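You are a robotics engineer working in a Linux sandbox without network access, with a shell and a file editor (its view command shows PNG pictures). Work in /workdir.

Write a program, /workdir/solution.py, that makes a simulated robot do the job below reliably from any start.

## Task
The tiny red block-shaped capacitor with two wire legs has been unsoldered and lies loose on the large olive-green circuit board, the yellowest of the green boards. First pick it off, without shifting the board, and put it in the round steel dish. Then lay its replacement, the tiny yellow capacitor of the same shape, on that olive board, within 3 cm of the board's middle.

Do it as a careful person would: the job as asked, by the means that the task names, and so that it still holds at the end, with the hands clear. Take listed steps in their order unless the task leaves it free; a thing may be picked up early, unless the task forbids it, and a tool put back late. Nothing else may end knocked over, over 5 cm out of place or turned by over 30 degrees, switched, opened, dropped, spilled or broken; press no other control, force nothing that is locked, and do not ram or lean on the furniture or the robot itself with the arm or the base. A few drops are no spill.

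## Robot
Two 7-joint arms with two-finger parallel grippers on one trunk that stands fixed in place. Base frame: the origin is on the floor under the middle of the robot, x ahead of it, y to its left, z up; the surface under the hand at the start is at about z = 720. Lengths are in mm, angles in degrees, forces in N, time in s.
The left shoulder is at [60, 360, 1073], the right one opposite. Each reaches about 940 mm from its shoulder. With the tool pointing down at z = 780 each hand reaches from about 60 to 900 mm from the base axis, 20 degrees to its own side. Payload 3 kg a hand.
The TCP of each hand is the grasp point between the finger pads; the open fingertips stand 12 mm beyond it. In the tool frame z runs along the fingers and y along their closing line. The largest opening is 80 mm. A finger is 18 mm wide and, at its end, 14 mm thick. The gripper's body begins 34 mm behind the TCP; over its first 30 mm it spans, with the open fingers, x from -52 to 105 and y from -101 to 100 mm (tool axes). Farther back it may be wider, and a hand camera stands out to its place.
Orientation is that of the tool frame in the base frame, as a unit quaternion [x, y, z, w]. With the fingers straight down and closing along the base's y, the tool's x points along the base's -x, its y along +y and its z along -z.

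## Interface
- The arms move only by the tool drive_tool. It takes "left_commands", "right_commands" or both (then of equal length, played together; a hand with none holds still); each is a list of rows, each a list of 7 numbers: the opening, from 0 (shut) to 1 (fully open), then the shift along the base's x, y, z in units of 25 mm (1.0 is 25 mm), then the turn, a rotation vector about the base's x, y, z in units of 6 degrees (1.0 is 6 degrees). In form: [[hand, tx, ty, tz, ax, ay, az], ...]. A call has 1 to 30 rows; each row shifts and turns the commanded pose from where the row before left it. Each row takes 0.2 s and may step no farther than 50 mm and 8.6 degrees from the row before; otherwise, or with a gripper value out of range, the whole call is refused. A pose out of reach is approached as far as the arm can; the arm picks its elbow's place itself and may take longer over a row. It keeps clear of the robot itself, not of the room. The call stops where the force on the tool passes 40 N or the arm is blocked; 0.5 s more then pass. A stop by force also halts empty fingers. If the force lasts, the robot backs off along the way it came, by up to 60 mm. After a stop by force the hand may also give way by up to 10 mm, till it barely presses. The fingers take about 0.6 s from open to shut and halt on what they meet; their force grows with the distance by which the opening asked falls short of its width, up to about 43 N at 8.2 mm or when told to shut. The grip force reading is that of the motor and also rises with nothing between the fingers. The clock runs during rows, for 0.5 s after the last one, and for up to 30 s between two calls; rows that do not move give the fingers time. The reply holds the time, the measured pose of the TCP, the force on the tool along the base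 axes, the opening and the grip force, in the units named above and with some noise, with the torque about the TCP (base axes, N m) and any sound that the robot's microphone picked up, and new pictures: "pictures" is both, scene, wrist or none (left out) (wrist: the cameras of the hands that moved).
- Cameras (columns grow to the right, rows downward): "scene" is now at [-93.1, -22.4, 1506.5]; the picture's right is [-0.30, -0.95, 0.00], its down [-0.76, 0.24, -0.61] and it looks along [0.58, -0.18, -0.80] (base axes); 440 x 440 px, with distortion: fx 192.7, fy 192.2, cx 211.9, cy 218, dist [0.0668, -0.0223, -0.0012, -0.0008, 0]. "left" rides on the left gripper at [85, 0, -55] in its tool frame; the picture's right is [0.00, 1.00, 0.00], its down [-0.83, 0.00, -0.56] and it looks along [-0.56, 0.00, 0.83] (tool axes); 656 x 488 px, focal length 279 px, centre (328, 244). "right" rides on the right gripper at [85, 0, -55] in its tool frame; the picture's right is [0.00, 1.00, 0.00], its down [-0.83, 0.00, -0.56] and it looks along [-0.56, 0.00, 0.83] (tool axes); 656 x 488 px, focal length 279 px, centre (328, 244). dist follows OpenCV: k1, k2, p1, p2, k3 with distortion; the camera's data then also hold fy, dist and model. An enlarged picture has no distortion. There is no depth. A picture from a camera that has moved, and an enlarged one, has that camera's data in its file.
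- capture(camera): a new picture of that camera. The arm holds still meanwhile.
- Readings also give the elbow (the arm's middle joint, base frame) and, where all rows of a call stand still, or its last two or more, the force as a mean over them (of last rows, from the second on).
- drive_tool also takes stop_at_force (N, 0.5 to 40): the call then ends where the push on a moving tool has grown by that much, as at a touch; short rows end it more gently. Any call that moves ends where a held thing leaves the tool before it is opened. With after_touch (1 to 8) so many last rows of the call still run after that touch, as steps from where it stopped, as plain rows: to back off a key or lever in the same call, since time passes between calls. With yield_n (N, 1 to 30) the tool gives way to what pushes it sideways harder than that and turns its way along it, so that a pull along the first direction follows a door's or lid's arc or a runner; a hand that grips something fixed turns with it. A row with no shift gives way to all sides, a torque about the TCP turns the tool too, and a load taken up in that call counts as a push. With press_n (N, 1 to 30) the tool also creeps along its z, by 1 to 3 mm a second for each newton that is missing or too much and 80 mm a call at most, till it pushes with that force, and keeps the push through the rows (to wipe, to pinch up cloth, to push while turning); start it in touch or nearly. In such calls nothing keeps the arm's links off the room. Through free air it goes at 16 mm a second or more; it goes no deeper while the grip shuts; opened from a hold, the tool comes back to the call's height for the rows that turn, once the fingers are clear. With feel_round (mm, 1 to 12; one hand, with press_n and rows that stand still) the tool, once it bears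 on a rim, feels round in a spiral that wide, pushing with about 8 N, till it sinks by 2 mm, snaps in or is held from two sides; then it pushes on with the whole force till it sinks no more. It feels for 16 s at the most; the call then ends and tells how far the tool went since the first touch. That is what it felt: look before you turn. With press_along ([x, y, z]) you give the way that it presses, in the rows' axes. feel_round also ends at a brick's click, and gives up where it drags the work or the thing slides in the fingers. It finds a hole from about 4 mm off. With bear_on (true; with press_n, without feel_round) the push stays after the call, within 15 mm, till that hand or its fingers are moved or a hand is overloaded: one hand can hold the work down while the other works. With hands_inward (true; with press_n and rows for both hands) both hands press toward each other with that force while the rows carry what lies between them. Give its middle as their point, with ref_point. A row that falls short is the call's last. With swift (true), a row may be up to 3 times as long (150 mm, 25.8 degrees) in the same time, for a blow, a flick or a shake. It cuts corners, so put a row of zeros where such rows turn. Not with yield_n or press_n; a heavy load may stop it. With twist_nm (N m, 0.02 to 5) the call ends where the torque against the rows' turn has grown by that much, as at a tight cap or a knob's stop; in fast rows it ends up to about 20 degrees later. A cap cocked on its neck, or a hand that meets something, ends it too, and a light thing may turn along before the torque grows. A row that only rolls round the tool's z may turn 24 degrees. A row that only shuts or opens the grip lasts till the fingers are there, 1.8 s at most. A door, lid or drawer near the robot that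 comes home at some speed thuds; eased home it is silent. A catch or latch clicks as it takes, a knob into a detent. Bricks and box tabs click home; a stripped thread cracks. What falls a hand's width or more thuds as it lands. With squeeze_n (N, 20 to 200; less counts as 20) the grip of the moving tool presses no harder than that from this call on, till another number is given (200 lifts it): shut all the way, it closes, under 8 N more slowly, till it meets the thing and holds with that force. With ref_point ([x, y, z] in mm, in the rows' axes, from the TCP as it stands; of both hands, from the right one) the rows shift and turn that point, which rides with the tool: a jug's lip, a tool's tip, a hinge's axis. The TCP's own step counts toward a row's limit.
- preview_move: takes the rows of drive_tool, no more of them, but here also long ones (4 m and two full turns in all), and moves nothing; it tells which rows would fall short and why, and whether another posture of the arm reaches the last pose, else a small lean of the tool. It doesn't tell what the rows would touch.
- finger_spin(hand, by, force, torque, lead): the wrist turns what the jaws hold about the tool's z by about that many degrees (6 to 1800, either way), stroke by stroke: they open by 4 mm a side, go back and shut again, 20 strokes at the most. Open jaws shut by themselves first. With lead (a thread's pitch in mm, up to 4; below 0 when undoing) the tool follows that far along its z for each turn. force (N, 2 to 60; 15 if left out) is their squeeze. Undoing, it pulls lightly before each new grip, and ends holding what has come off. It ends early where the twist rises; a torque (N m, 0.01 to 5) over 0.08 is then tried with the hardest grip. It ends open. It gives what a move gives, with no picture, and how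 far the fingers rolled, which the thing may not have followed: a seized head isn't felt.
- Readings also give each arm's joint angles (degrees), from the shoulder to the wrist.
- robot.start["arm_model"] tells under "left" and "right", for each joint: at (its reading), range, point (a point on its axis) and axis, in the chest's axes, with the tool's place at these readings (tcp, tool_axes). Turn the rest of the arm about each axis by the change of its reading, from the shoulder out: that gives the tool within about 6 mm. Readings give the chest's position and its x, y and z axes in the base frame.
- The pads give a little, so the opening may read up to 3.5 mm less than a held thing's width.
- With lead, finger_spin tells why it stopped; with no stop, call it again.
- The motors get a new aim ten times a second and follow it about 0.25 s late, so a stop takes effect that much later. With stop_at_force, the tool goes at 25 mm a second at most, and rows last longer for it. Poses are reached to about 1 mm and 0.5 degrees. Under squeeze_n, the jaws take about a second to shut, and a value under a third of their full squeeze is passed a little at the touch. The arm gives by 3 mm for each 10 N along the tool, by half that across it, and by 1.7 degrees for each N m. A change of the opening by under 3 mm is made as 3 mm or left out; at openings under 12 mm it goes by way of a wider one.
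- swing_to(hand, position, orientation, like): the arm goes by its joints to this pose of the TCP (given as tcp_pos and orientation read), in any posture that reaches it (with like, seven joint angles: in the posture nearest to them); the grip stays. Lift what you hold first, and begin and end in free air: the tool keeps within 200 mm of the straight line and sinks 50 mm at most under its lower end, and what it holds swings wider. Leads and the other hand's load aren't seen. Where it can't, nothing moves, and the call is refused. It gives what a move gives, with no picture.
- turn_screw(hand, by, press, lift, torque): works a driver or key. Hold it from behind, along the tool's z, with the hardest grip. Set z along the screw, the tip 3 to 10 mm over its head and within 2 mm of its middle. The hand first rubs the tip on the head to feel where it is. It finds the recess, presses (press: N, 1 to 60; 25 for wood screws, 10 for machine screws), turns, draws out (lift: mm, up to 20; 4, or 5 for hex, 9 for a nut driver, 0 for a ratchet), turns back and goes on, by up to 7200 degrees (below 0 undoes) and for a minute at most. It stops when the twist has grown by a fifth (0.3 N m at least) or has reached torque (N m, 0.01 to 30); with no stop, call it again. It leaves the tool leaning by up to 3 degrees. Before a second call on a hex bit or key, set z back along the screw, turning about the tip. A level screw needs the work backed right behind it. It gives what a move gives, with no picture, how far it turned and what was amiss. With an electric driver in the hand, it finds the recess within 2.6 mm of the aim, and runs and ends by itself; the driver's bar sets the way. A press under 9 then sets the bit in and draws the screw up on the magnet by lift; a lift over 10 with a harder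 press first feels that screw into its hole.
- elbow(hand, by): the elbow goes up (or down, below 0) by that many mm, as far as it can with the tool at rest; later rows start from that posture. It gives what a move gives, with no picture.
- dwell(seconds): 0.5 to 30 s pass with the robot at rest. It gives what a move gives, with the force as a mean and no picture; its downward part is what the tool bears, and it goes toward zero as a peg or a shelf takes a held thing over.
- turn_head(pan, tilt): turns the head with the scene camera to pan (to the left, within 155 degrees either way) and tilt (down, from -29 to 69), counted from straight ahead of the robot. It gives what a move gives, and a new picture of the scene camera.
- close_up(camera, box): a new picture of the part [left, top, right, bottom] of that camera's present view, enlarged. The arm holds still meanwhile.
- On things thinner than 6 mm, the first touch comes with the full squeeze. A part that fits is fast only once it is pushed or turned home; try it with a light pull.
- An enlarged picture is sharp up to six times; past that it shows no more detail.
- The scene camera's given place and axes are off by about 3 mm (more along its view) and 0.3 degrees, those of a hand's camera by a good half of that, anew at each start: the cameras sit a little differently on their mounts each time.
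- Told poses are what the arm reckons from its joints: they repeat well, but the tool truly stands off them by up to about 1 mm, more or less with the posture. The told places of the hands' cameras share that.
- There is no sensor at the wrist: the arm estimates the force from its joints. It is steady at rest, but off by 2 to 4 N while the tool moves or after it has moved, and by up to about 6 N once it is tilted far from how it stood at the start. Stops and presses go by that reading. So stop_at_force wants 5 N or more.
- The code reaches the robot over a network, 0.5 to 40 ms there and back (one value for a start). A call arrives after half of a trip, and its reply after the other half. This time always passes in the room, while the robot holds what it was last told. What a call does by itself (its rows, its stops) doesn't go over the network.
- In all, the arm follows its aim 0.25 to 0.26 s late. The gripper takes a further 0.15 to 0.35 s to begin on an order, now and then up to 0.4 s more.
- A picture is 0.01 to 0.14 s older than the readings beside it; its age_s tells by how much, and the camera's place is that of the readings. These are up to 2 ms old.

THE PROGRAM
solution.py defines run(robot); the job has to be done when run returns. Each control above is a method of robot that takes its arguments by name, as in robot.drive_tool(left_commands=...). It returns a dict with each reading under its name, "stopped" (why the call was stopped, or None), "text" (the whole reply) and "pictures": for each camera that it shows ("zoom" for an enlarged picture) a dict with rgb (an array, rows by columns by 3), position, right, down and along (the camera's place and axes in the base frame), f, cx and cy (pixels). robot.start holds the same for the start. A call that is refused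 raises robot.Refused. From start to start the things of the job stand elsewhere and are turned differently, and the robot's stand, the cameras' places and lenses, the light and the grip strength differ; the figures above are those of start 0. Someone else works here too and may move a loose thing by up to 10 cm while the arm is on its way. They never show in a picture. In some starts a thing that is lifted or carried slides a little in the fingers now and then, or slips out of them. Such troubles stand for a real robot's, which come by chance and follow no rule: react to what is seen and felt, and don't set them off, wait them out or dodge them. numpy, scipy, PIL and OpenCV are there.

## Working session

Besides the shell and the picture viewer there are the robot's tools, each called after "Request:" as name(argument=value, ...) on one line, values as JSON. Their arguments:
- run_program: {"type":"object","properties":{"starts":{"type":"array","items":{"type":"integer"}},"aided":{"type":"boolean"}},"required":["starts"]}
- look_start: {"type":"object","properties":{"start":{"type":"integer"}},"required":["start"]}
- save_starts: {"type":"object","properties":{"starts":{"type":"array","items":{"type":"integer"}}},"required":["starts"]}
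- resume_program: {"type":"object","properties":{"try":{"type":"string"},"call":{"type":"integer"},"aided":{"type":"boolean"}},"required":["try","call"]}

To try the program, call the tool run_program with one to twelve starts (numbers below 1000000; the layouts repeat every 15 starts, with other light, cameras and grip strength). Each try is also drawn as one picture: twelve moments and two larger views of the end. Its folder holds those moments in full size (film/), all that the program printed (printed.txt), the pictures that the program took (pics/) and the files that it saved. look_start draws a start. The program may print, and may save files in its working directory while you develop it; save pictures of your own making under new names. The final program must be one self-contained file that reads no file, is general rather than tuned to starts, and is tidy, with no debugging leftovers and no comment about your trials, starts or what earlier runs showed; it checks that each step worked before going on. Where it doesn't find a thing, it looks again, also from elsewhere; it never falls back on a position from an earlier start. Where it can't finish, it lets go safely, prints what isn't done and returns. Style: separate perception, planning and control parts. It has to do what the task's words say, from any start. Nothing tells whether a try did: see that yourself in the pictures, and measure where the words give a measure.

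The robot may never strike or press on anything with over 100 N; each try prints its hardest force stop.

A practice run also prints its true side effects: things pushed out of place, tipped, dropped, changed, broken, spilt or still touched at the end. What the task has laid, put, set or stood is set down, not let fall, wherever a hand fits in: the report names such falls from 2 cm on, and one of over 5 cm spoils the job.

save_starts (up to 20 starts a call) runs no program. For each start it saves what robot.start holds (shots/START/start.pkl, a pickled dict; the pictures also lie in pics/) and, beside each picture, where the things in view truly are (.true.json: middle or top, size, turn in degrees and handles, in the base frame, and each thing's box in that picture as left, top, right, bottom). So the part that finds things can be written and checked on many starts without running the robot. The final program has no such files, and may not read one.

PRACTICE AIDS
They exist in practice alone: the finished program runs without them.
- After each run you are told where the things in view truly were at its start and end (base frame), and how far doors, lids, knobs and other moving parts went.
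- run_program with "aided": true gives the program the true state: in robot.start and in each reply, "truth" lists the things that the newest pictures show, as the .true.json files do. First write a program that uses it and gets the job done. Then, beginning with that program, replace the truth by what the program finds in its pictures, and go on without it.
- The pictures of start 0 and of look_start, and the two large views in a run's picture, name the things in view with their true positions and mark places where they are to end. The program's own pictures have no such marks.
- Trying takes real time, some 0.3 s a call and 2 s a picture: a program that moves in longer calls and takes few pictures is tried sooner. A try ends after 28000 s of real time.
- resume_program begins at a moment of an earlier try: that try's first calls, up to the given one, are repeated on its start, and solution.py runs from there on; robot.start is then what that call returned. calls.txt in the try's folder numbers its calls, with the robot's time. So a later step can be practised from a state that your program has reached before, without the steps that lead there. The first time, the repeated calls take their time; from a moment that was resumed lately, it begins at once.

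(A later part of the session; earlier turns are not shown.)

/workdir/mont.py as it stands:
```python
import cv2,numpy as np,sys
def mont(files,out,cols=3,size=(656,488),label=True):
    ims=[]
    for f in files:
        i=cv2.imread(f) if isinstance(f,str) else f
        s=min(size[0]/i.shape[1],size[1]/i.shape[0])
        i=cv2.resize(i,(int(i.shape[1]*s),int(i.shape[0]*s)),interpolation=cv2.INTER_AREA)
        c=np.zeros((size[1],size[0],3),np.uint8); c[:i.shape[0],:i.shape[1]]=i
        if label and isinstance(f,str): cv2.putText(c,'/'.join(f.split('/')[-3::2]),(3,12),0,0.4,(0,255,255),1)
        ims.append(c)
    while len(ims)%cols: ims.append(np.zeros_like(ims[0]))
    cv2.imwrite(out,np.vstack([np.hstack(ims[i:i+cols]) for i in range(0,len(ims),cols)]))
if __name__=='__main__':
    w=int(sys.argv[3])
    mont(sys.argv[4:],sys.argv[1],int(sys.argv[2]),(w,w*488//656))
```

View /workdir/my/a.png

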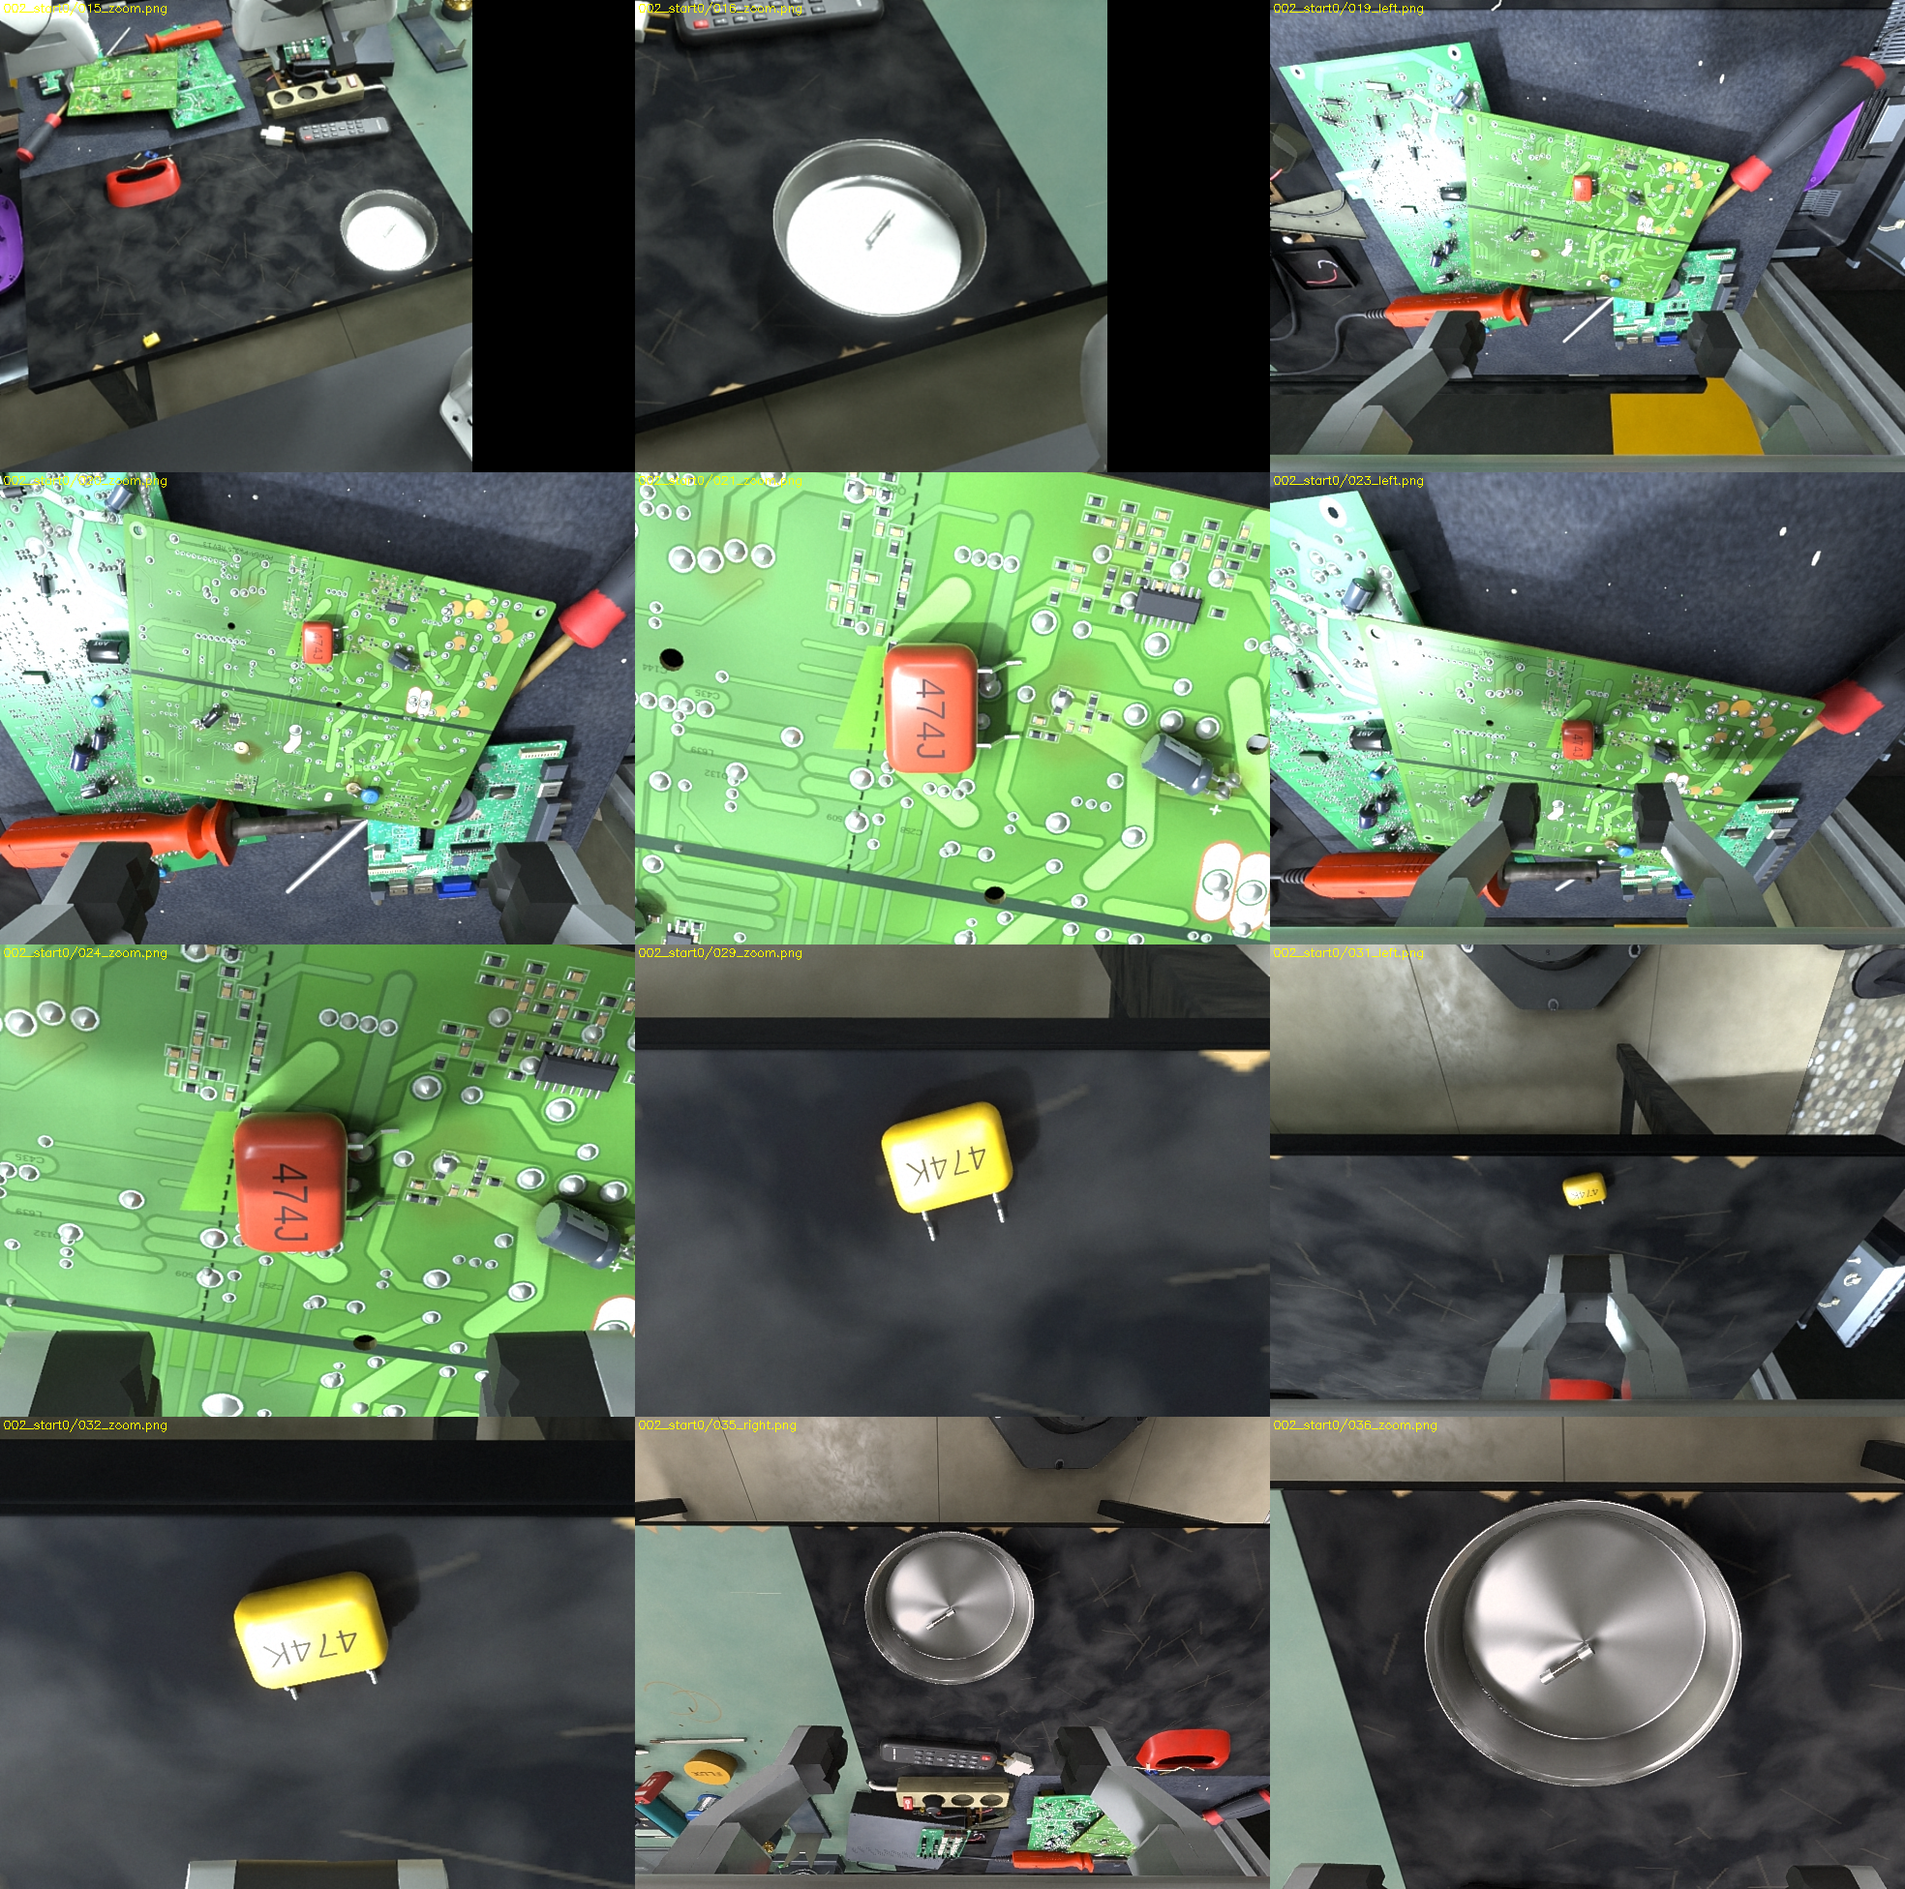

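```bash
cd /workdir; cat > devlib.py <<'E'
import numpy as np, pickle
from scipy.spatial.transform import Rotation as R
np.set_printoptions(precision=1,suppress=True,linewidth=200)
D=R.from_quat([0,1,0,0])
SH={'left':np.array([60,360,1073.]),'right':np.array([60,-360,1073.])}
def rot(yaw,lean): return R.from_euler('z',yaw,degrees=True)*D*R.from_euler('y',lean,degrees=True)
def wd(hand,p,yaw,lean):
    z=rot(yaw,lean).apply([0,0,1]); v=np.array(p)-207*z-SH[hand]; a=v@z; r=np.sqrt(v@v-a*a); return np.hypot(r-88,a)
def proj(p,X):
    v=np.array(X)-p['position']; z=v@p['along']; return np.array([p['cx']+p['f']*(v@p['right'])/z,p['cy']+p['f']*(v@p['down'])/z])
class Dev:
    def __init__(s,robot):
        s.r=robot; s.st=dict(robot.start); s.pics=[]
        s.cmd={h:np.array([*s.st[h+'_tcp_pos'],0,0.]) for h in SH}; s.op={h:1. for h in SH}
    def rows(s,h,q,step=35):
        q0=s.cmd[h]; q=np.array(q,float); d=q-q0
        n=int(max(1,np.ceil(np.linalg.norm(d[:3])/step),np.ceil(np.linalg.norm(d[3:])/8)))
        out=[]
        for i in range(n):
            a=q0+d*i/n; b=q0+d*(i+1)/n
            out.append([s.op[h],*((b-a)[:3]/25),*((rot(*b[3:])*rot(*a[3:]).inv()).as_rotvec(degrees=True)/6)])
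        return out
    def show(s,h,r,tag=''):
        s.st.update(r)
        e=(R.from_quat(r[h+'_orientation'])*rot(*s.cmd[h][3:]).inv()).as_rotvec(degrees=True)
        extra=[l for l in r['text'].split('\n') if not l.startswith(('left_','right_','chest','head','time','left joints','right joints'))]
        print(tag,'t',r['time'],'cmd',s.cmd[h],'pos',r[h+'_tcp_pos'],'rerr',e,'F',r[h+'_contact_force'],'w',r[h+'_width'],'gf',r[h+'_gripper_force'],'j',r[h+'_joint angles'],'d %.0f'%wd(h,s.cmd[h][:3],*s.cmd[h][3:]),'STOP',r['stopped'],extra)
    def go(s,h,q,op=None,step=35,tag='',**kw):
        if op is not None: s.op[h]=op/80
        rows=s.rows(h,q,step)
        for i in range(0,len(rows),30):
            r=s.r.drive_tool(**{h+'_commands':rows[i:i+30]},**kw)
            if r['stopped']: break
        s.cmd[h]=np.array(q,float); s.show(h,r,tag)
        if r['stopped']: s.cmd[h][:3]=r[h+'_tcp_pos']
        return r
    def rel(s,h,d,**kw): return s.go(h,s.cmd[h]+np.array([*d,0,0][:5]),**kw)
    def grip(s,h,op,n=3,**kw):
        s.op[h]=op/80; r=s.r.drive_tool(**{h+'_commands':[[op/80,0,0,0,0,0,0]]*n},**kw); s.show(h,r,'grip'); return r
    def cap(s,c):
        r=s.r.capture(camera=c); p=r['pictures'][c]; s.last=r; s.pics.append(dict(p,cam=c,st={k:v for k,v in s.st.items() if k!='pictures'},truth=r.get('truth'))); return p
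    def zoom(s,c,X,h,p=None):
        p=p or s.cap(c); u=proj(p,X); r=s.r.close_up(camera=c,box=[int(u[0]-h),int(u[1]-h),int(u[0]+h),int(u[1]+h)]); z=r['pictures']['zoom']; s.last=r
        s.pics.append(dict(z,cam=c+'zoom',st={k:v for k,v in s.st.items() if k!='pictures'},truth=r.get('truth'))); return z
    def truth(s,*names):
        t=s.last['truth']; t=t['things'] if isinstance(t,dict) else t
        for x in t:
            if any(n in x['name'] for n in names): print('   TRUTH',x['name'],x['centre'],x.get('yaw'),x.get('tilt'),x.get('foot_top_z'))
    def save(s): pickle.dump(s.pics,open('pics.pkl','wb'))
E
cat devlib.py > solution.py; cat >> solution.py <<'E'
def run(robot):
    d=Dev(robot); L='left'
    print(type(robot.start['truth']), str(robot.start['truth'])[:300])
    d.go('right',[450,-450,1000,0,0])
    for q in ([853,-9,769,-205,20],[853,-9,769,-205,25],[853,-9,769,-205,30],[853,-9,769,-205,35],[840,-3,769,-205,20],[840,-3,769,-205,25],[813,-5,769,-180,10],[813,-5,769,-180,15],[813,-5,769,-180,20],[813,-5,769,90,30],[813,-5,769,90,35],[780,-5,769,0,0],[770,-5,769,0,0],[760,-5,769,0,0]):
        rows=d.rows(L,q)
        rows=[[1,*(np.array(a[1:])+np.array(b[1:]))] for a,b in zip(rows[::2],rows[1::2]+[[0]*7])]
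        print(q,'%.0f'%wd(L,q[:3],*q[3:]),robot.preview_move(left_commands=rows)['text'])
    d.go(L,[500,120,830,-90,0],op=30)
    d.go('right',[500,-120,800,90,-25],op=80)
    d.zoom('right',[500,120,830],40); d.zoom('right',[500,120,870],130)
    d.go(L,[500,120,830,0,0],op=30)
    d.zoom('right',[500,120,830],40); d.zoom('right',[500,120,870],130)
    d.go('right',[500,-150,900,90,0]); d.go('right',[450,-450,1000,0,0])
    # touch table
    for step,f in ((1,6),(2,6),(0.6,5)):
        d.go(L,[500,0,800,0,0]); d.go(L,[500,0,738,0,0]); d.grip(L,30)
        d.go(L,[500,0,722,0,0],step=step,stop_at_force=f,tag='touch'); d.grip(L,30)
        d.rel(L,[0,0,1]); d.rel(L,[0,0,1]); d.rel(L,[0,0,1]);d.rel(L,[0,0,1])
    d.go(L,[500,0,800,0,0]); d.go(L,[500,0,800,0,25]); d.go(L,[500,0,741,0,25]); d.go(L,[500,0,724,0,25],step=1,stop_at_force=6,tag='touch'); d.grip(L,30)
    d.rel(L,[0,0,1]); d.rel(L,[0,0,1]); d.rel(L,[0,0,1]);d.rel(L,[0,0,1])
    d.go(L,[500,0,850,0,0]); d.go(L,[700,0,850,-180,20],op=36); d.go(L,[811,-5,810,-180,20])
    d.zoom(L,[813,-5,759],70); d.truth('red film','olive')
    d.go(L,[811,-5,776,-180,20]); d.zoom(L,[813,-5,759],90)
    d.go(L,[811,-5,760,-180,20],step=1,stop_at_force=6,tag='touch'); d.grip(L,36); d.zoom(L,[813,-5,759],90); d.truth('red film','olive')
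    d.rel(L,[0,0,1]);d.rel(L,[0,0,1]);d.rel(L,[0,0,1])
    d.grip(L,0,n=7,squeeze_n=20); d.zoom(L,[813,-5,759],90); d.truth('red film','olive')
    d.rel(L,[0,0,40]); d.zoom(L,[813,-5,799],90); d.truth('red film','olive')
    d.rel(L,[-100,0,0]); d.cap(L); d.truth('red film','olive')
    d.save()
E
```

```text
(no output)
```

Request:
run_program(starts=[6], aided=true)

```text
start 6: the program crashed; ended at 8 s after 21 calls; force stops 0; side effects: none; picture: runs/003_start6/film.png
truly, at the start (base frame, mm): red film capacitor middle [813.0, -5.0, 759.0], turned -90.0 degrees; steel parts dish middle [425.0, -387.0, 741.0], turned 43.0 degrees; olive power supply board middle [853.0, -9.0, 738.0], turned -101.0 degrees; red handle housing middle [618.0, -3.0, 730.0], turned -89.0 degrees; cream wire offcut middle [658.0, -15.0, 733.0]; long screwdriver middle [901.0, 75.0, 730.0], turned -35.0 degrees; small grey capacitor middle [825.0, 35.0, 759.0], turned -121.0 degrees; tiny blue sensor board middle [685.0, -26.0, 724.0], turned -40.0 degrees; blackened glass fuse middle [426.0, -373.0, 737.0], turned 73.0 degrees; black remote control middle [628.0, -375.0, 729.0], turned -8.0 degrees; slate capacitor middle [754.0, -97.0, 744.0], turned 132.0 degrees; cut-off white plug middle [656.0, -255.0, 727.0], turned -118.0 degrees; black iron plug middle [734.0, -385.0, 743.0], turned -90.0 degrees; red strip switch middle [727.0, -427.0, 751.0], turned to -12.0 degrees (shut -12.0, open 12.0); small black capacitor middle [860.0, -69.0, 759.0], turned 134.0 degrees; blue disc capacitor middle [915.0, 19.0, 758.0], turned 74.0 degrees
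truly, at the end (base frame, mm): red film capacitor middle [813.0, -5.0, 759.0], turned -90.0 degrees; steel parts dish middle [425.0, -387.0, 741.0], turned 43.0 degrees; new yellow film capacitor middle [481.0, 135.0, 724.0], turned 179.0 degrees; olive power supply board middle [853.0, -9.0, 738.0], turned -101.0 degrees; red handle housing middle [618.0, -3.0, 730.0], turned -89.0 degrees; cream wire offcut middle [658.0, -15.0, 733.0]; cut-off white plug middle [656.0, -255.0, 727.0], turned -118.0 degrees; clipped capacitor leg middle [696.0, -65.0, 720.0], turned -90.0 degrees; tiny blue sensor board middle [685.0, -26.0, 724.0], turned -40.0 degrees; cut jack lead middle [687.0, -2.0, 722.0], turned -90.0 degrees; slate capacitor middle [754.0, -97.0, 744.0], turned 132.0 degrees; black remote control middle [628.0, -375.0, 729.0], turned -8.0 degrees; long screwdriver middle [901.0, 75.0, 730.0], turned -35.0 degrees; small clear cup middle [788.0, -257.0, 730.0], turned -48.0 degrees; fat black capacitor middle [823.0, -123.0, 747.0], turned 87.0 degrees; small grey capacitor middle [825.0, 35.0, 759.0], turned -121.0 degrees
truly, parts that move: red strip switch turns from -12 (shut) to 12 (open) degrees: -12 at the start, -12 to -12 on the way, -12 at the end
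t pose from here)
[853, -9, 769, -205, 30] 715 every row is in reach
[853, -9, 769, -205, 35] 708 every row is in reach
[840, -3, 769, -205, 20] 720 every row is in reach
[840, -3, 769, -205, 25] 710 every row is in reach
[813, -5, 769, -180, 10] 727 left hand would fall short: row 12 (row 12: the arm is stretched; short by 13.0 mm and 6.0 degrees; no clear posture reaches the last pose from here)
[813, -5, 769, -180, 15] 714 every row is in reach
[813, -5, 769, -180, 20] 703 every row is in reach
[813, -5, 769, 90, 30] 723 left hand would fall short: row 6 (row 6: the arm is stretched; short by 10.0 mm and 3.0 degrees; no clear posture reaches the last pose from here; it does with the tool turned by [0.0, -26.0, 15.0] degrees about the base axes)
[813, -5, 769, 90, 35] 721 every row is in reach
[780, -5, 769, 0, 0] 726 left hand would fall short: row 5 (row 5: the arm is stretched; short by 9.0 mm and 0.0 degrees; no clear posture reaches the last pose from here; it does with the tool turned by [0.0, -30.0, 0.0] degrees about the base axes)
[770, -5, 769, 0, 0] 717 every row is in reach
[760, -5, 769, 0, 0] 708 every row is in reach
 t 4.6 cmd [500. 120. 830. -90.   0.] pos [499.7, 120.3, 830.4] rerr [-0.1 -0.1 -0.2] F [1.1, 1.2, 1.0] w 29.6 gf 0.0 j [12.0, 18.3, 15.2, 136.9, -11.1, 25.7, -53.7] d 415 STOP None []
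 t 7.7 cmd [ 500. -120.  800.   90.  -25.] pos [500.5, -119.5, 799.1] rerr [-0.1  0.1  0.1] F [-0.2, -0.6, -0.9] w 80.0 gf 0.1 j [20.3, 22.7, 8.0, 135.8, 63.3, 21.3, -122.4] d 390 STOP None []
Traceback (most recent call last):
  File "solution.py", line 60, in run
    d.zoom('right',[500,120,830],40); d.zoom('right',[500,120,870],130)
                                      ~~~~~~^^^^^^^^^^^^^^^^^^^^^^^^^^^
  File "solution.py", line 43, in zoom
    p=p or s.cap(c); u=proj(p,X); r=s.r.close_up(camera=c,box=[int(u[0]-h),int(u[1]-h),int(u[0]+h),int(u[1]+h)]); z=r['pictures']['zoom']; s.last=r
                                    ~~~~~~~~~~~~^^^^^^^^^^^^^^^^^^^^^^^^^^^^^^^^^^^^^^^^^^^^^^^^^^^^^^^^^^^^^^^^
Refused: 611 is not a number from 0 to 488
```

```bash
cd /workdir; python3 - <<'E'
for f in ('devlib.py','solution.py'):
    s=open(f).read()
    s=s.replace("u=proj(p,X); r=s.r.close_up","u=np.clip(proj(p,X),h,np.array(p['rgb'].shape[1::-1])-h); r=s.r.close_up")
    open(f,'w').write(s)
s=open('solution.py').read()
s=s.replace("d.go('right',[500,-120,800,90,-25],op=80)","d.go('right',[500,-120,840,90,-45],op=80)")
open('solution.py','w').write(s)
E
```

```text
(no output)
```

Request:
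run_program(starts=[6], aided=true)

```text
start 6: the program ran to its end; ended at 74 s after 87 calls; force stops 0; side effects: film cap is still touched; picture: runs/004_start6/film.png
truly, at the start (base frame, mm): red film capacitor middle [813.0, -5.0, 759.0], turned -90.0 degrees; steel parts dish middle [425.0, -387.0, 741.0], turned 43.0 degrees; olive power supply board middle [853.0, -9.0, 738.0], turned -101.0 degrees; red handle housing middle [618.0, -3.0, 730.0], turned -89.0 degrees; cream wire offcut middle [658.0, -15.0, 733.0]; long screwdriver middle [901.0, 75.0, 730.0], turned -35.0 degrees; small grey capacitor middle [825.0, 35.0, 759.0], turned -121.0 degrees; tiny blue sensor board middle [685.0, -26.0, 724.0], turned -40.0 degrees; blackened glass fuse middle [426.0, -373.0, 737.0], turned 73.0 degrees; black remote control middle [628.0, -375.0, 729.0], turned -8.0 degrees; slate capacitor middle [754.0, -97.0, 744.0], turned 132.0 degrees; cut-off white plug middle [656.0, -255.0, 727.0], turned -118.0 degrees; black iron plug middle [734.0, -385.0, 743.0], turned -90.0 degrees; red strip switch middle [727.0, -427.0, 751.0], turned to -12.0 degrees (shut -12.0, open 12.0); small black capacitor middle [860.0, -69.0, 759.0], turned 134.0 degrees; blue disc capacitor middle [915.0, 19.0, 758.0], turned 74.0 degrees
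truly, at the end (base frame, mm): red film capacitor middle [713.0, -1.0, 799.0], turned -90.0 degrees; steel parts dish middle [425.0, -387.0, 741.0], turned 43.0 degrees; olive power supply board middle [853.0, -8.0, 738.0], turned -102.0 degrees; cut jack lead middle [687.0, -2.0, 722.0], turned -90.0 degrees; cream wire offcut middle [658.0, -15.0, 733.0]; tiny blue sensor board middle [685.0, -26.0, 724.0], turned -40.0 degrees; jack lead's cut tail middle [675.0, 19.0, 721.0]; slate capacitor middle [754.0, -97.0, 744.0], turned 132.0 degrees; red handle housing middle [618.0, -3.0, 730.0], turned -89.0 degrees; small grey capacitor middle [825.0, 36.0, 759.0], turned -122.0 degrees; fat black capacitor middle [823.0, -123.0, 747.0], turned 87.0 degrees; long screwdriver middle [901.0, 75.0, 730.0], turned -35.0 degrees; long television board middle [877.0, -134.0, 732.0], turned -83.0 degrees; cut-off white plug middle [656.0, -255.0, 727.0], turned -118.0 degrees; blackened glass fuse middle [426.0, -373.0, 737.0], turned 73.0 degrees; small clear cup middle [788.0, -257.0, 730.0], turned -48.0 degrees
truly, parts that move: red strip switch turns from -12 (shut) to 12 (open) degrees: -12 at the start, -12 to -12 on the way, -12 at the end
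h t 64.9 cmd [ 811.   -5.  760. -180.   20.] pos [812.1, -5.0, 771.0] rerr [ 0.1 -0.  -0.1] F [-0.9, 1.5, -0.4] w 35.5 gf 0.1 j [16.4, 74.8, 20.5, 50.1, -40.2, 42.9, -134.4] d 703 STOP stopped in row 10 (left hand): the force on the tool changed by as much as was asked; the commanded pose now lies on the row's line, as far along as the tool got ["stopped in row 10 (left hand): the force on the tool changed by as much as was asked; the commanded pose now lies on the row's line, as far along as the tool got"]
grip t 66.0 cmd [ 812.1   -5.   771.  -180.    20. ] pos [811.3, -4.8, 771.0] rerr [ 0.  -0.  -0.1] F [-0.5, 1.5, -0.3] w 35.5 gf 0.1 j [16.3, 74.4, 20.5, 50.8, -40.3, 42.7, -134.2] d 702 STOP None []
   TRUTH red film capacitor [813.0, -4.0, 759.0] -90.0 0 [755.0, 763.0]
   TRUTH olive power supply board [853.0, -8.0, 738.0] -102.0 0 [720.0, 756.0]
 t 66.8 cmd [ 812.1   -5.   772.  -180.    20. ] pos [811.3, -4.7, 772.0] rerr [ 0.  -0.  -0.1] F [-0.7, 2.0, -1.2] w 35.9 gf 0.0 j [16.3, 74.3, 20.5, 50.9, -40.3, 42.7, -134.2] d 702 STOP None []
 t 67.5 cmd [ 812.1   -5.   773.  -180.    20. ] pos [811.3, -4.8, 772.1] rerr [ 0.  -0.  -0.1] F [-0.8, 2.0, -1.2] w 35.9 gf 0.0 j [16.3, 74.3, 20.5, 50.9, -40.3, 42.7, -134.2] d 701 STOP None []
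 t 68.2 cmd [ 812.1   -5.   774.  -180.    20. ] pos [811.3, -4.8, 773.1] rerr [ 0.  -0.  -0.1] F [-0.9, 2.4, -0.9] w 35.9 gf 0.1 j [16.2, 74.1, 20.6, 51.1, -40.3, 42.7, -134.2] d 701 STOP None []
grip t 71.1 cmd [ 812.1   -5.   774.  -180.    20. ] pos [811.2, -4.7, 774.2] rerr [ 0. -0. -0.] F [-1.0, 2.2, -1.0] w 13.3 gf 19.1 j [16.2, 74.0, 20.6, 51.2, -40.3, 42.7, -134.2] d 701 STOP None []
   TRUTH red film capacitor [813.0, -1.0, 759.0] -90.0 0 [755.0, 763.0]
   TRUTH olive power supply board [853.0, -8.0, 738.0] -102.0 0 [720.0, 756.0]
 t 72.1 cmd [ 812.1   -5.   814.  -180.    20. ] pos [811.7, -5.4, 813.7] rerr [ 0. -0. -0.] F [-0.3, 1.2, -0.1] w 13.3 gf 19.5 j [15.2, 68.9, 21.4, 54.9, -39.7, 44.5, -134.3] d 695 STOP None []
   TRUTH red film capacitor [813.0, -1.0, 799.0] -90.0 0 [795.0, 803.0]
   TRUTH olive power supply board [853.0, -8.0, 738.0] -102.0 0 [720.0, 756.0]
 t 74.0 cmd [ 712.1   -5.   814.  -180.    20. ] pos [712.0, -5.1, 813.6] rerr [ 0.  -0.1 -0. ] F [-0.8, 2.0, 0.0] w 13.3 gf 19.0 j [14.1, 50.5, 18.6, 88.5, -46.1, 31.6, -118.6] d 609 STOP None []
   TRUTH red film capacitor [713.0, -1.0, 799.0] -90.0 0 [795.0, 803.0]
   TRUTH olive power supply board [853.0, -8.0, 738.0] -102.0 0 [720.0, 756.0]
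```

```bash
cd /workdir; sed -n '16,60p' runs/004_start6/printed.txt | sed -e 's/ j \[[^]]*\]//' -e 's/rerr \[[^]]*\]//' | cut -c1-190; ls runs/004_start6/pics/*.png; python3 mont.py my/a.png 3 656 runs/004_start6/pics/*zoom.png
```

```text
[760, -5, 769, 0, 0] 708 every row is in reach
 t 4.6 cmd [500. 120. 830. -90.   0.] pos [499.5, 120.7, 830.4]  F [1.4, 1.4, 1.1] w 29.6 gf 0.0 d 415 STOP None []
 t 7.8 cmd [ 500. -120.  840.   90.  -45.] pos [499.1, -119.4, 839.7]  F [-1.6, -0.9, -1.2] w 80.0 gf 0.0 d 374 STOP None []
 t 10.8 cmd [500. 120. 830.   0.   0.] pos [499.5, 120.7, 830.6]  F [-0.6, 0.2, -0.9] w 29.6 gf 0.1 d 415 STOP None []
 t 12.7 cmd [ 500. -150.  900.   90.    0.] pos [499.0, -149.3, 899.7]  F [0.0, 1.4, -0.9] w 80.0 gf 0.1 d 401 STOP None []
 t 15.6 cmd [ 450. -450. 1000.    0.    0.] pos [448.4, -449.7, 999.6]  F [0.4, -0.1, -1.1] w 80.0 gf 0.1 d 340 STOP None []
 t 16.9 cmd [500.   0. 800.   0.   0.] pos [499.8, 0.7, 799.8]  F [-1.4, 1.5, 1.0] w 29.6 gf 0.2 d 485 STOP None []
 t 17.8 cmd [500.   0. 738.   0.   0.] pos [499.9, 0.5, 738.7]  F [-1.5, 1.5, -0.3] w 29.6 gf 0.1 d 497 STOP None []
grip t 18.9 cmd [500.   0. 738.   0.   0.] pos [499.6, 0.6, 738.3]  F [-1.7, 1.2, -0.4] w 29.6 gf 0.1 d 497 STOP None []
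touch t 21.1 cmd [500.   0. 722.   0.   0.] pos [500.3, -0.1, 732.2]  F [-1.4, 1.8, 1.1] w 29.6 gf 0.1 d 502 STOP stopped in row 8 (left hand): the force on the tool changed by as much as wa
grip t 22.2 cmd [500.3  -0.1 732.2   0.    0. ] pos [500.3, 0.0, 732.2]  F [-1.4, 1.9, 1.1] w 29.6 gf 0.0 d 499 STOP None []
 t 22.9 cmd [500.3  -0.1 733.2   0.    0. ] pos [499.4, 0.3, 733.3]  F [-0.8, 2.0, -0.1] w 29.6 gf 0.0 d 499 STOP None []
 t 23.6 cmd [500.3  -0.1 734.2   0.    0. ] pos [499.2, 0.3, 734.5]  F [-1.2, 2.3, -0.7] w 29.6 gf 0.0 d 499 STOP None []
 t 24.3 cmd [500.3  -0.1 735.2   0.    0. ] pos [499.1, -0.0, 735.3]  F [-1.5, 2.0, -0.8] w 29.6 gf 0.2 d 498 STOP None []
 t 25.1 cmd [500.3  -0.1 736.2   0.    0. ] pos [500.2, 0.0, 736.3]  F [-2.0, 1.9, -0.2] w 29.6 gf 0.2 d 498 STOP None []
 t 26.0 cmd [500.   0. 800.   0.   0.] pos [499.4, 1.1, 800.0]  F [-0.1, 0.6, 0.0] w 29.6 gf 0.0 d 485 STOP None []
 t 26.9 cmd [500.   0. 738.   0.   0.] pos [499.6, 0.7, 737.9]  F [-0.7, 0.5, 0.4] w 29.6 gf 0.1 d 497 STOP None []
grip t 28.0 cmd [500.   0. 738.   0.   0.] pos [499.3, 0.8, 738.0]  F [-0.9, 0.4, -0.1] w 29.6 gf 0.0 d 497 STOP None []
touch t 29.5 cmd [500.   0. 722.   0.   0.] pos [499.8, 0.2, 732.0]  F [-1.8, -0.2, 1.4] w 29.6 gf 0.1 d 502 STOP stopped in row 5 (left hand): the force on the tool changed by as much as wa
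grip t 30.6 cmd [499.8   0.2 732.    0.    0. ] pos [499.7, 0.3, 732.0]  F [-1.8, -0.2, 1.4] w 29.6 gf 0.0 d 499 STOP None []
 t 31.3 cmd [499.8   0.2 733.    0.    0. ] pos [500.0, 0.3, 733.3]  F [-2.1, -0.2, 0.9] w 29.6 gf 0.2 d 498 STOP None []
 t 32.0 cmd [499.8   0.2 734.    0.    0. ] pos [499.8, 0.3, 734.4]  F [-1.8, 0.3, 0.5] w 29.6 gf 0.1 d 498 STOP None []
 t 32.7 cmd [499.8   0.2 735.    0.    0. ] pos [499.8, 0.4, 735.2]  F [-1.5, 0.5, -0.7] w 29.6 gf 0.0 d 498 STOP None []
 t 33.4 cmd [499.8   0.2 736.    0.    0. ] pos [500.0, 0.4, 736.3]  F [-1.7, 0.5, -1.0] w 29.6 gf 0.0 d 498 STOP None []
 t 34.5 cmd [500.   0. 800.   0.   0.] pos [499.1, 0.5, 800.3]  F [0.0, 2.0, -0.7] w 29.6 gf 0.1 d 485 STOP None []
 t 35.4 cmd [500.   0. 738.   0.   0.] pos [499.7, 0.6, 738.6]  F [-1.7, -1.0, 0.2] w 29.6 gf 0.0 d 497 STOP None []
grip t 36.5 cmd [500.   0. 738.   0.   0.] pos [499.5, 0.8, 738.5]  F [-1.4, -1.1, 0.5] w 29.6 gf 0.1 d 497 STOP None []
touch t 39.8 cmd [500.   0. 722.   0.   0.] pos [499.6, 0.4, 732.1]  F [0.8, -0.1, 1.3] w 29.6 gf 0.0 d 502 STOP stopped in row 14 (left hand): the force on the tool changed by as much as wa
grip t 40.9 cmd [499.6   0.4 732.1   0.    0. ] pos [499.8, 0.4, 732.1]  F [0.5, -0.1, 1.5] w 29.6 gf 0.1 d 498 STOP None []
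 t 41.6 cmd [499.6   0.4 733.1   0.    0. ] pos [500.1, 0.5, 733.3]  F [0.5, 0.1, 0.5] w 29.6 gf 0.0 d 498 STOP None []
 t 42.4 cmd [499.6   0.4 734.1   0.    0. ] pos [500.0, 0.5, 734.3]  F [0.3, 0.5, -0.1] w 29.6 gf 0.1 d 498 STOP None []
 t 43.1 cmd [499.6   0.4 735.1   0.    0. ] pos [499.8, 0.4, 735.5]  F [0.4, 1.0, -0.2] w 29.6 gf 0.1 d 497 STOP None []
 t 43.8 cmd [499.6   0.4 736.1   0.    0. ] pos [499.9, 0.3, 736.3]  F [0.5, 1.1, -0.7] w 29.6 gf 0.0 d 497 STOP None []
 t 44.7 cmd [500.   0. 800.   0.   0.] pos [499.5, 0.2, 799.3]  F [0.0, 0.8, 0.2] w 29.6 gf 0.0 d 485 STOP None []
 t 46.0 cmd [500.   0. 800.   0.  25.] pos [499.6, 0.1, 800.3]  F [-0.8, 0.6, -0.1] w 29.6 gf 0.1 d 559 STOP None []
 t 46.9 cmd [500.   0. 741.   0.  25.] pos [500.1, -0.1, 741.3]  F [1.2, 0.3, 0.7] w 29.6 gf 0.0 d 568 STOP None []
touch t 49.5 cmd [500.   0. 724.   0.  25.] pos [499.7, 0.0, 734.7]  F [2.0, 0.3, 0.4] w 29.6 gf 0.0 d 571 STOP stopped in row 11 (left hand): the force on the tool changed by as much as was
grip t 50.6 cmd [499.7   0.  734.7   0.   25. ] pos [499.8, 0.0, 734.7]  F [1.8, 0.2, 0.6] w 29.6 gf 0.1 d 569 STOP None []
 t 51.4 cmd [499.7   0.  735.7   0.   25. ] pos [499.8, 0.0, 735.8]  F [2.0, 0.7, -0.2] w 29.6 gf 0.1 d 569 STOP None []
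 t 52.0 cmd [499.7   0.  736.7   0.   25. ] pos [499.7, -0.0, 736.7]  F [1.8, 0.6, -0.5] w 29.6 gf 0.0 d 568 STOP None []
 t 52.8 cmd [499.7   0.  737.7   0.   25. ] pos [499.8, -0.1, 737.8]  F [1.5, 0.4, -1.4] w 29.6 gf 0.1 d 568 STOP None []
 t 53.5 cmd [499.7   0.  738.7   0.   25. ] pos [499.7, -0.1, 738.7]  F [1.0, 0.1, -1.5] w 29.6 gf 0.1 d 568 STOP None []
 t 54.9 cmd [500.   0. 850.   0.   0.] pos [500.0, -0.4, 850.3]  F [-0.5, 0.1, -1.3] w 29.6 gf 0.0 d 481 STOP None []
 t 60.0 cmd [ 700.    0.  850. -180.   20.] pos [700.0, -0.5, 850.4]  F [-1.6, 3.1, -1.1] w 35.9 gf 0.0 d 592 STOP None []
 t 61.5 cmd [ 811.   -5.  810. -180.   20.] pos [812.0, -4.8, 810.3]  F [-1.0, -0.3, 2.2] w 35.9 gf 0.0 d 695 STOP None []
runs/004_start6/pics/000_left.png
runs/004_start6/pics/000_right.png
runs/004_start6/pics/000_scene.png
runs/004_start6/pics/019_right.png
runs/004_start6/pics/020_zoom.png
runs/004_start6/pics/021_right.png
runs/004_start6/pics/022_zoom.png
runs/004_start6/pics/024_right.png
runs/004_start6/pics/025_zoom.png
runs/004_start6/pics/026_right.png
runs/004_start6/pics/027_zoom.png
runs/004_start6/pics/077_left.png
runs/004_start6/pics/078_zoom.png
runs/004_start6/pics/080_left.png
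runs/004_start6/pics/081_zoom.png
runs/004_start6/pics/085_left.png
runs/004_start6/pics/086_zoom.png
runs/004_start6/pics/092_left.png
runs/004_start6/pics/093_zoom.png
runs/004_start6/pics/095_left.png
runs/004_start6/pics/096_zoom.png
runs/004_start6/pics/098_left.png
```

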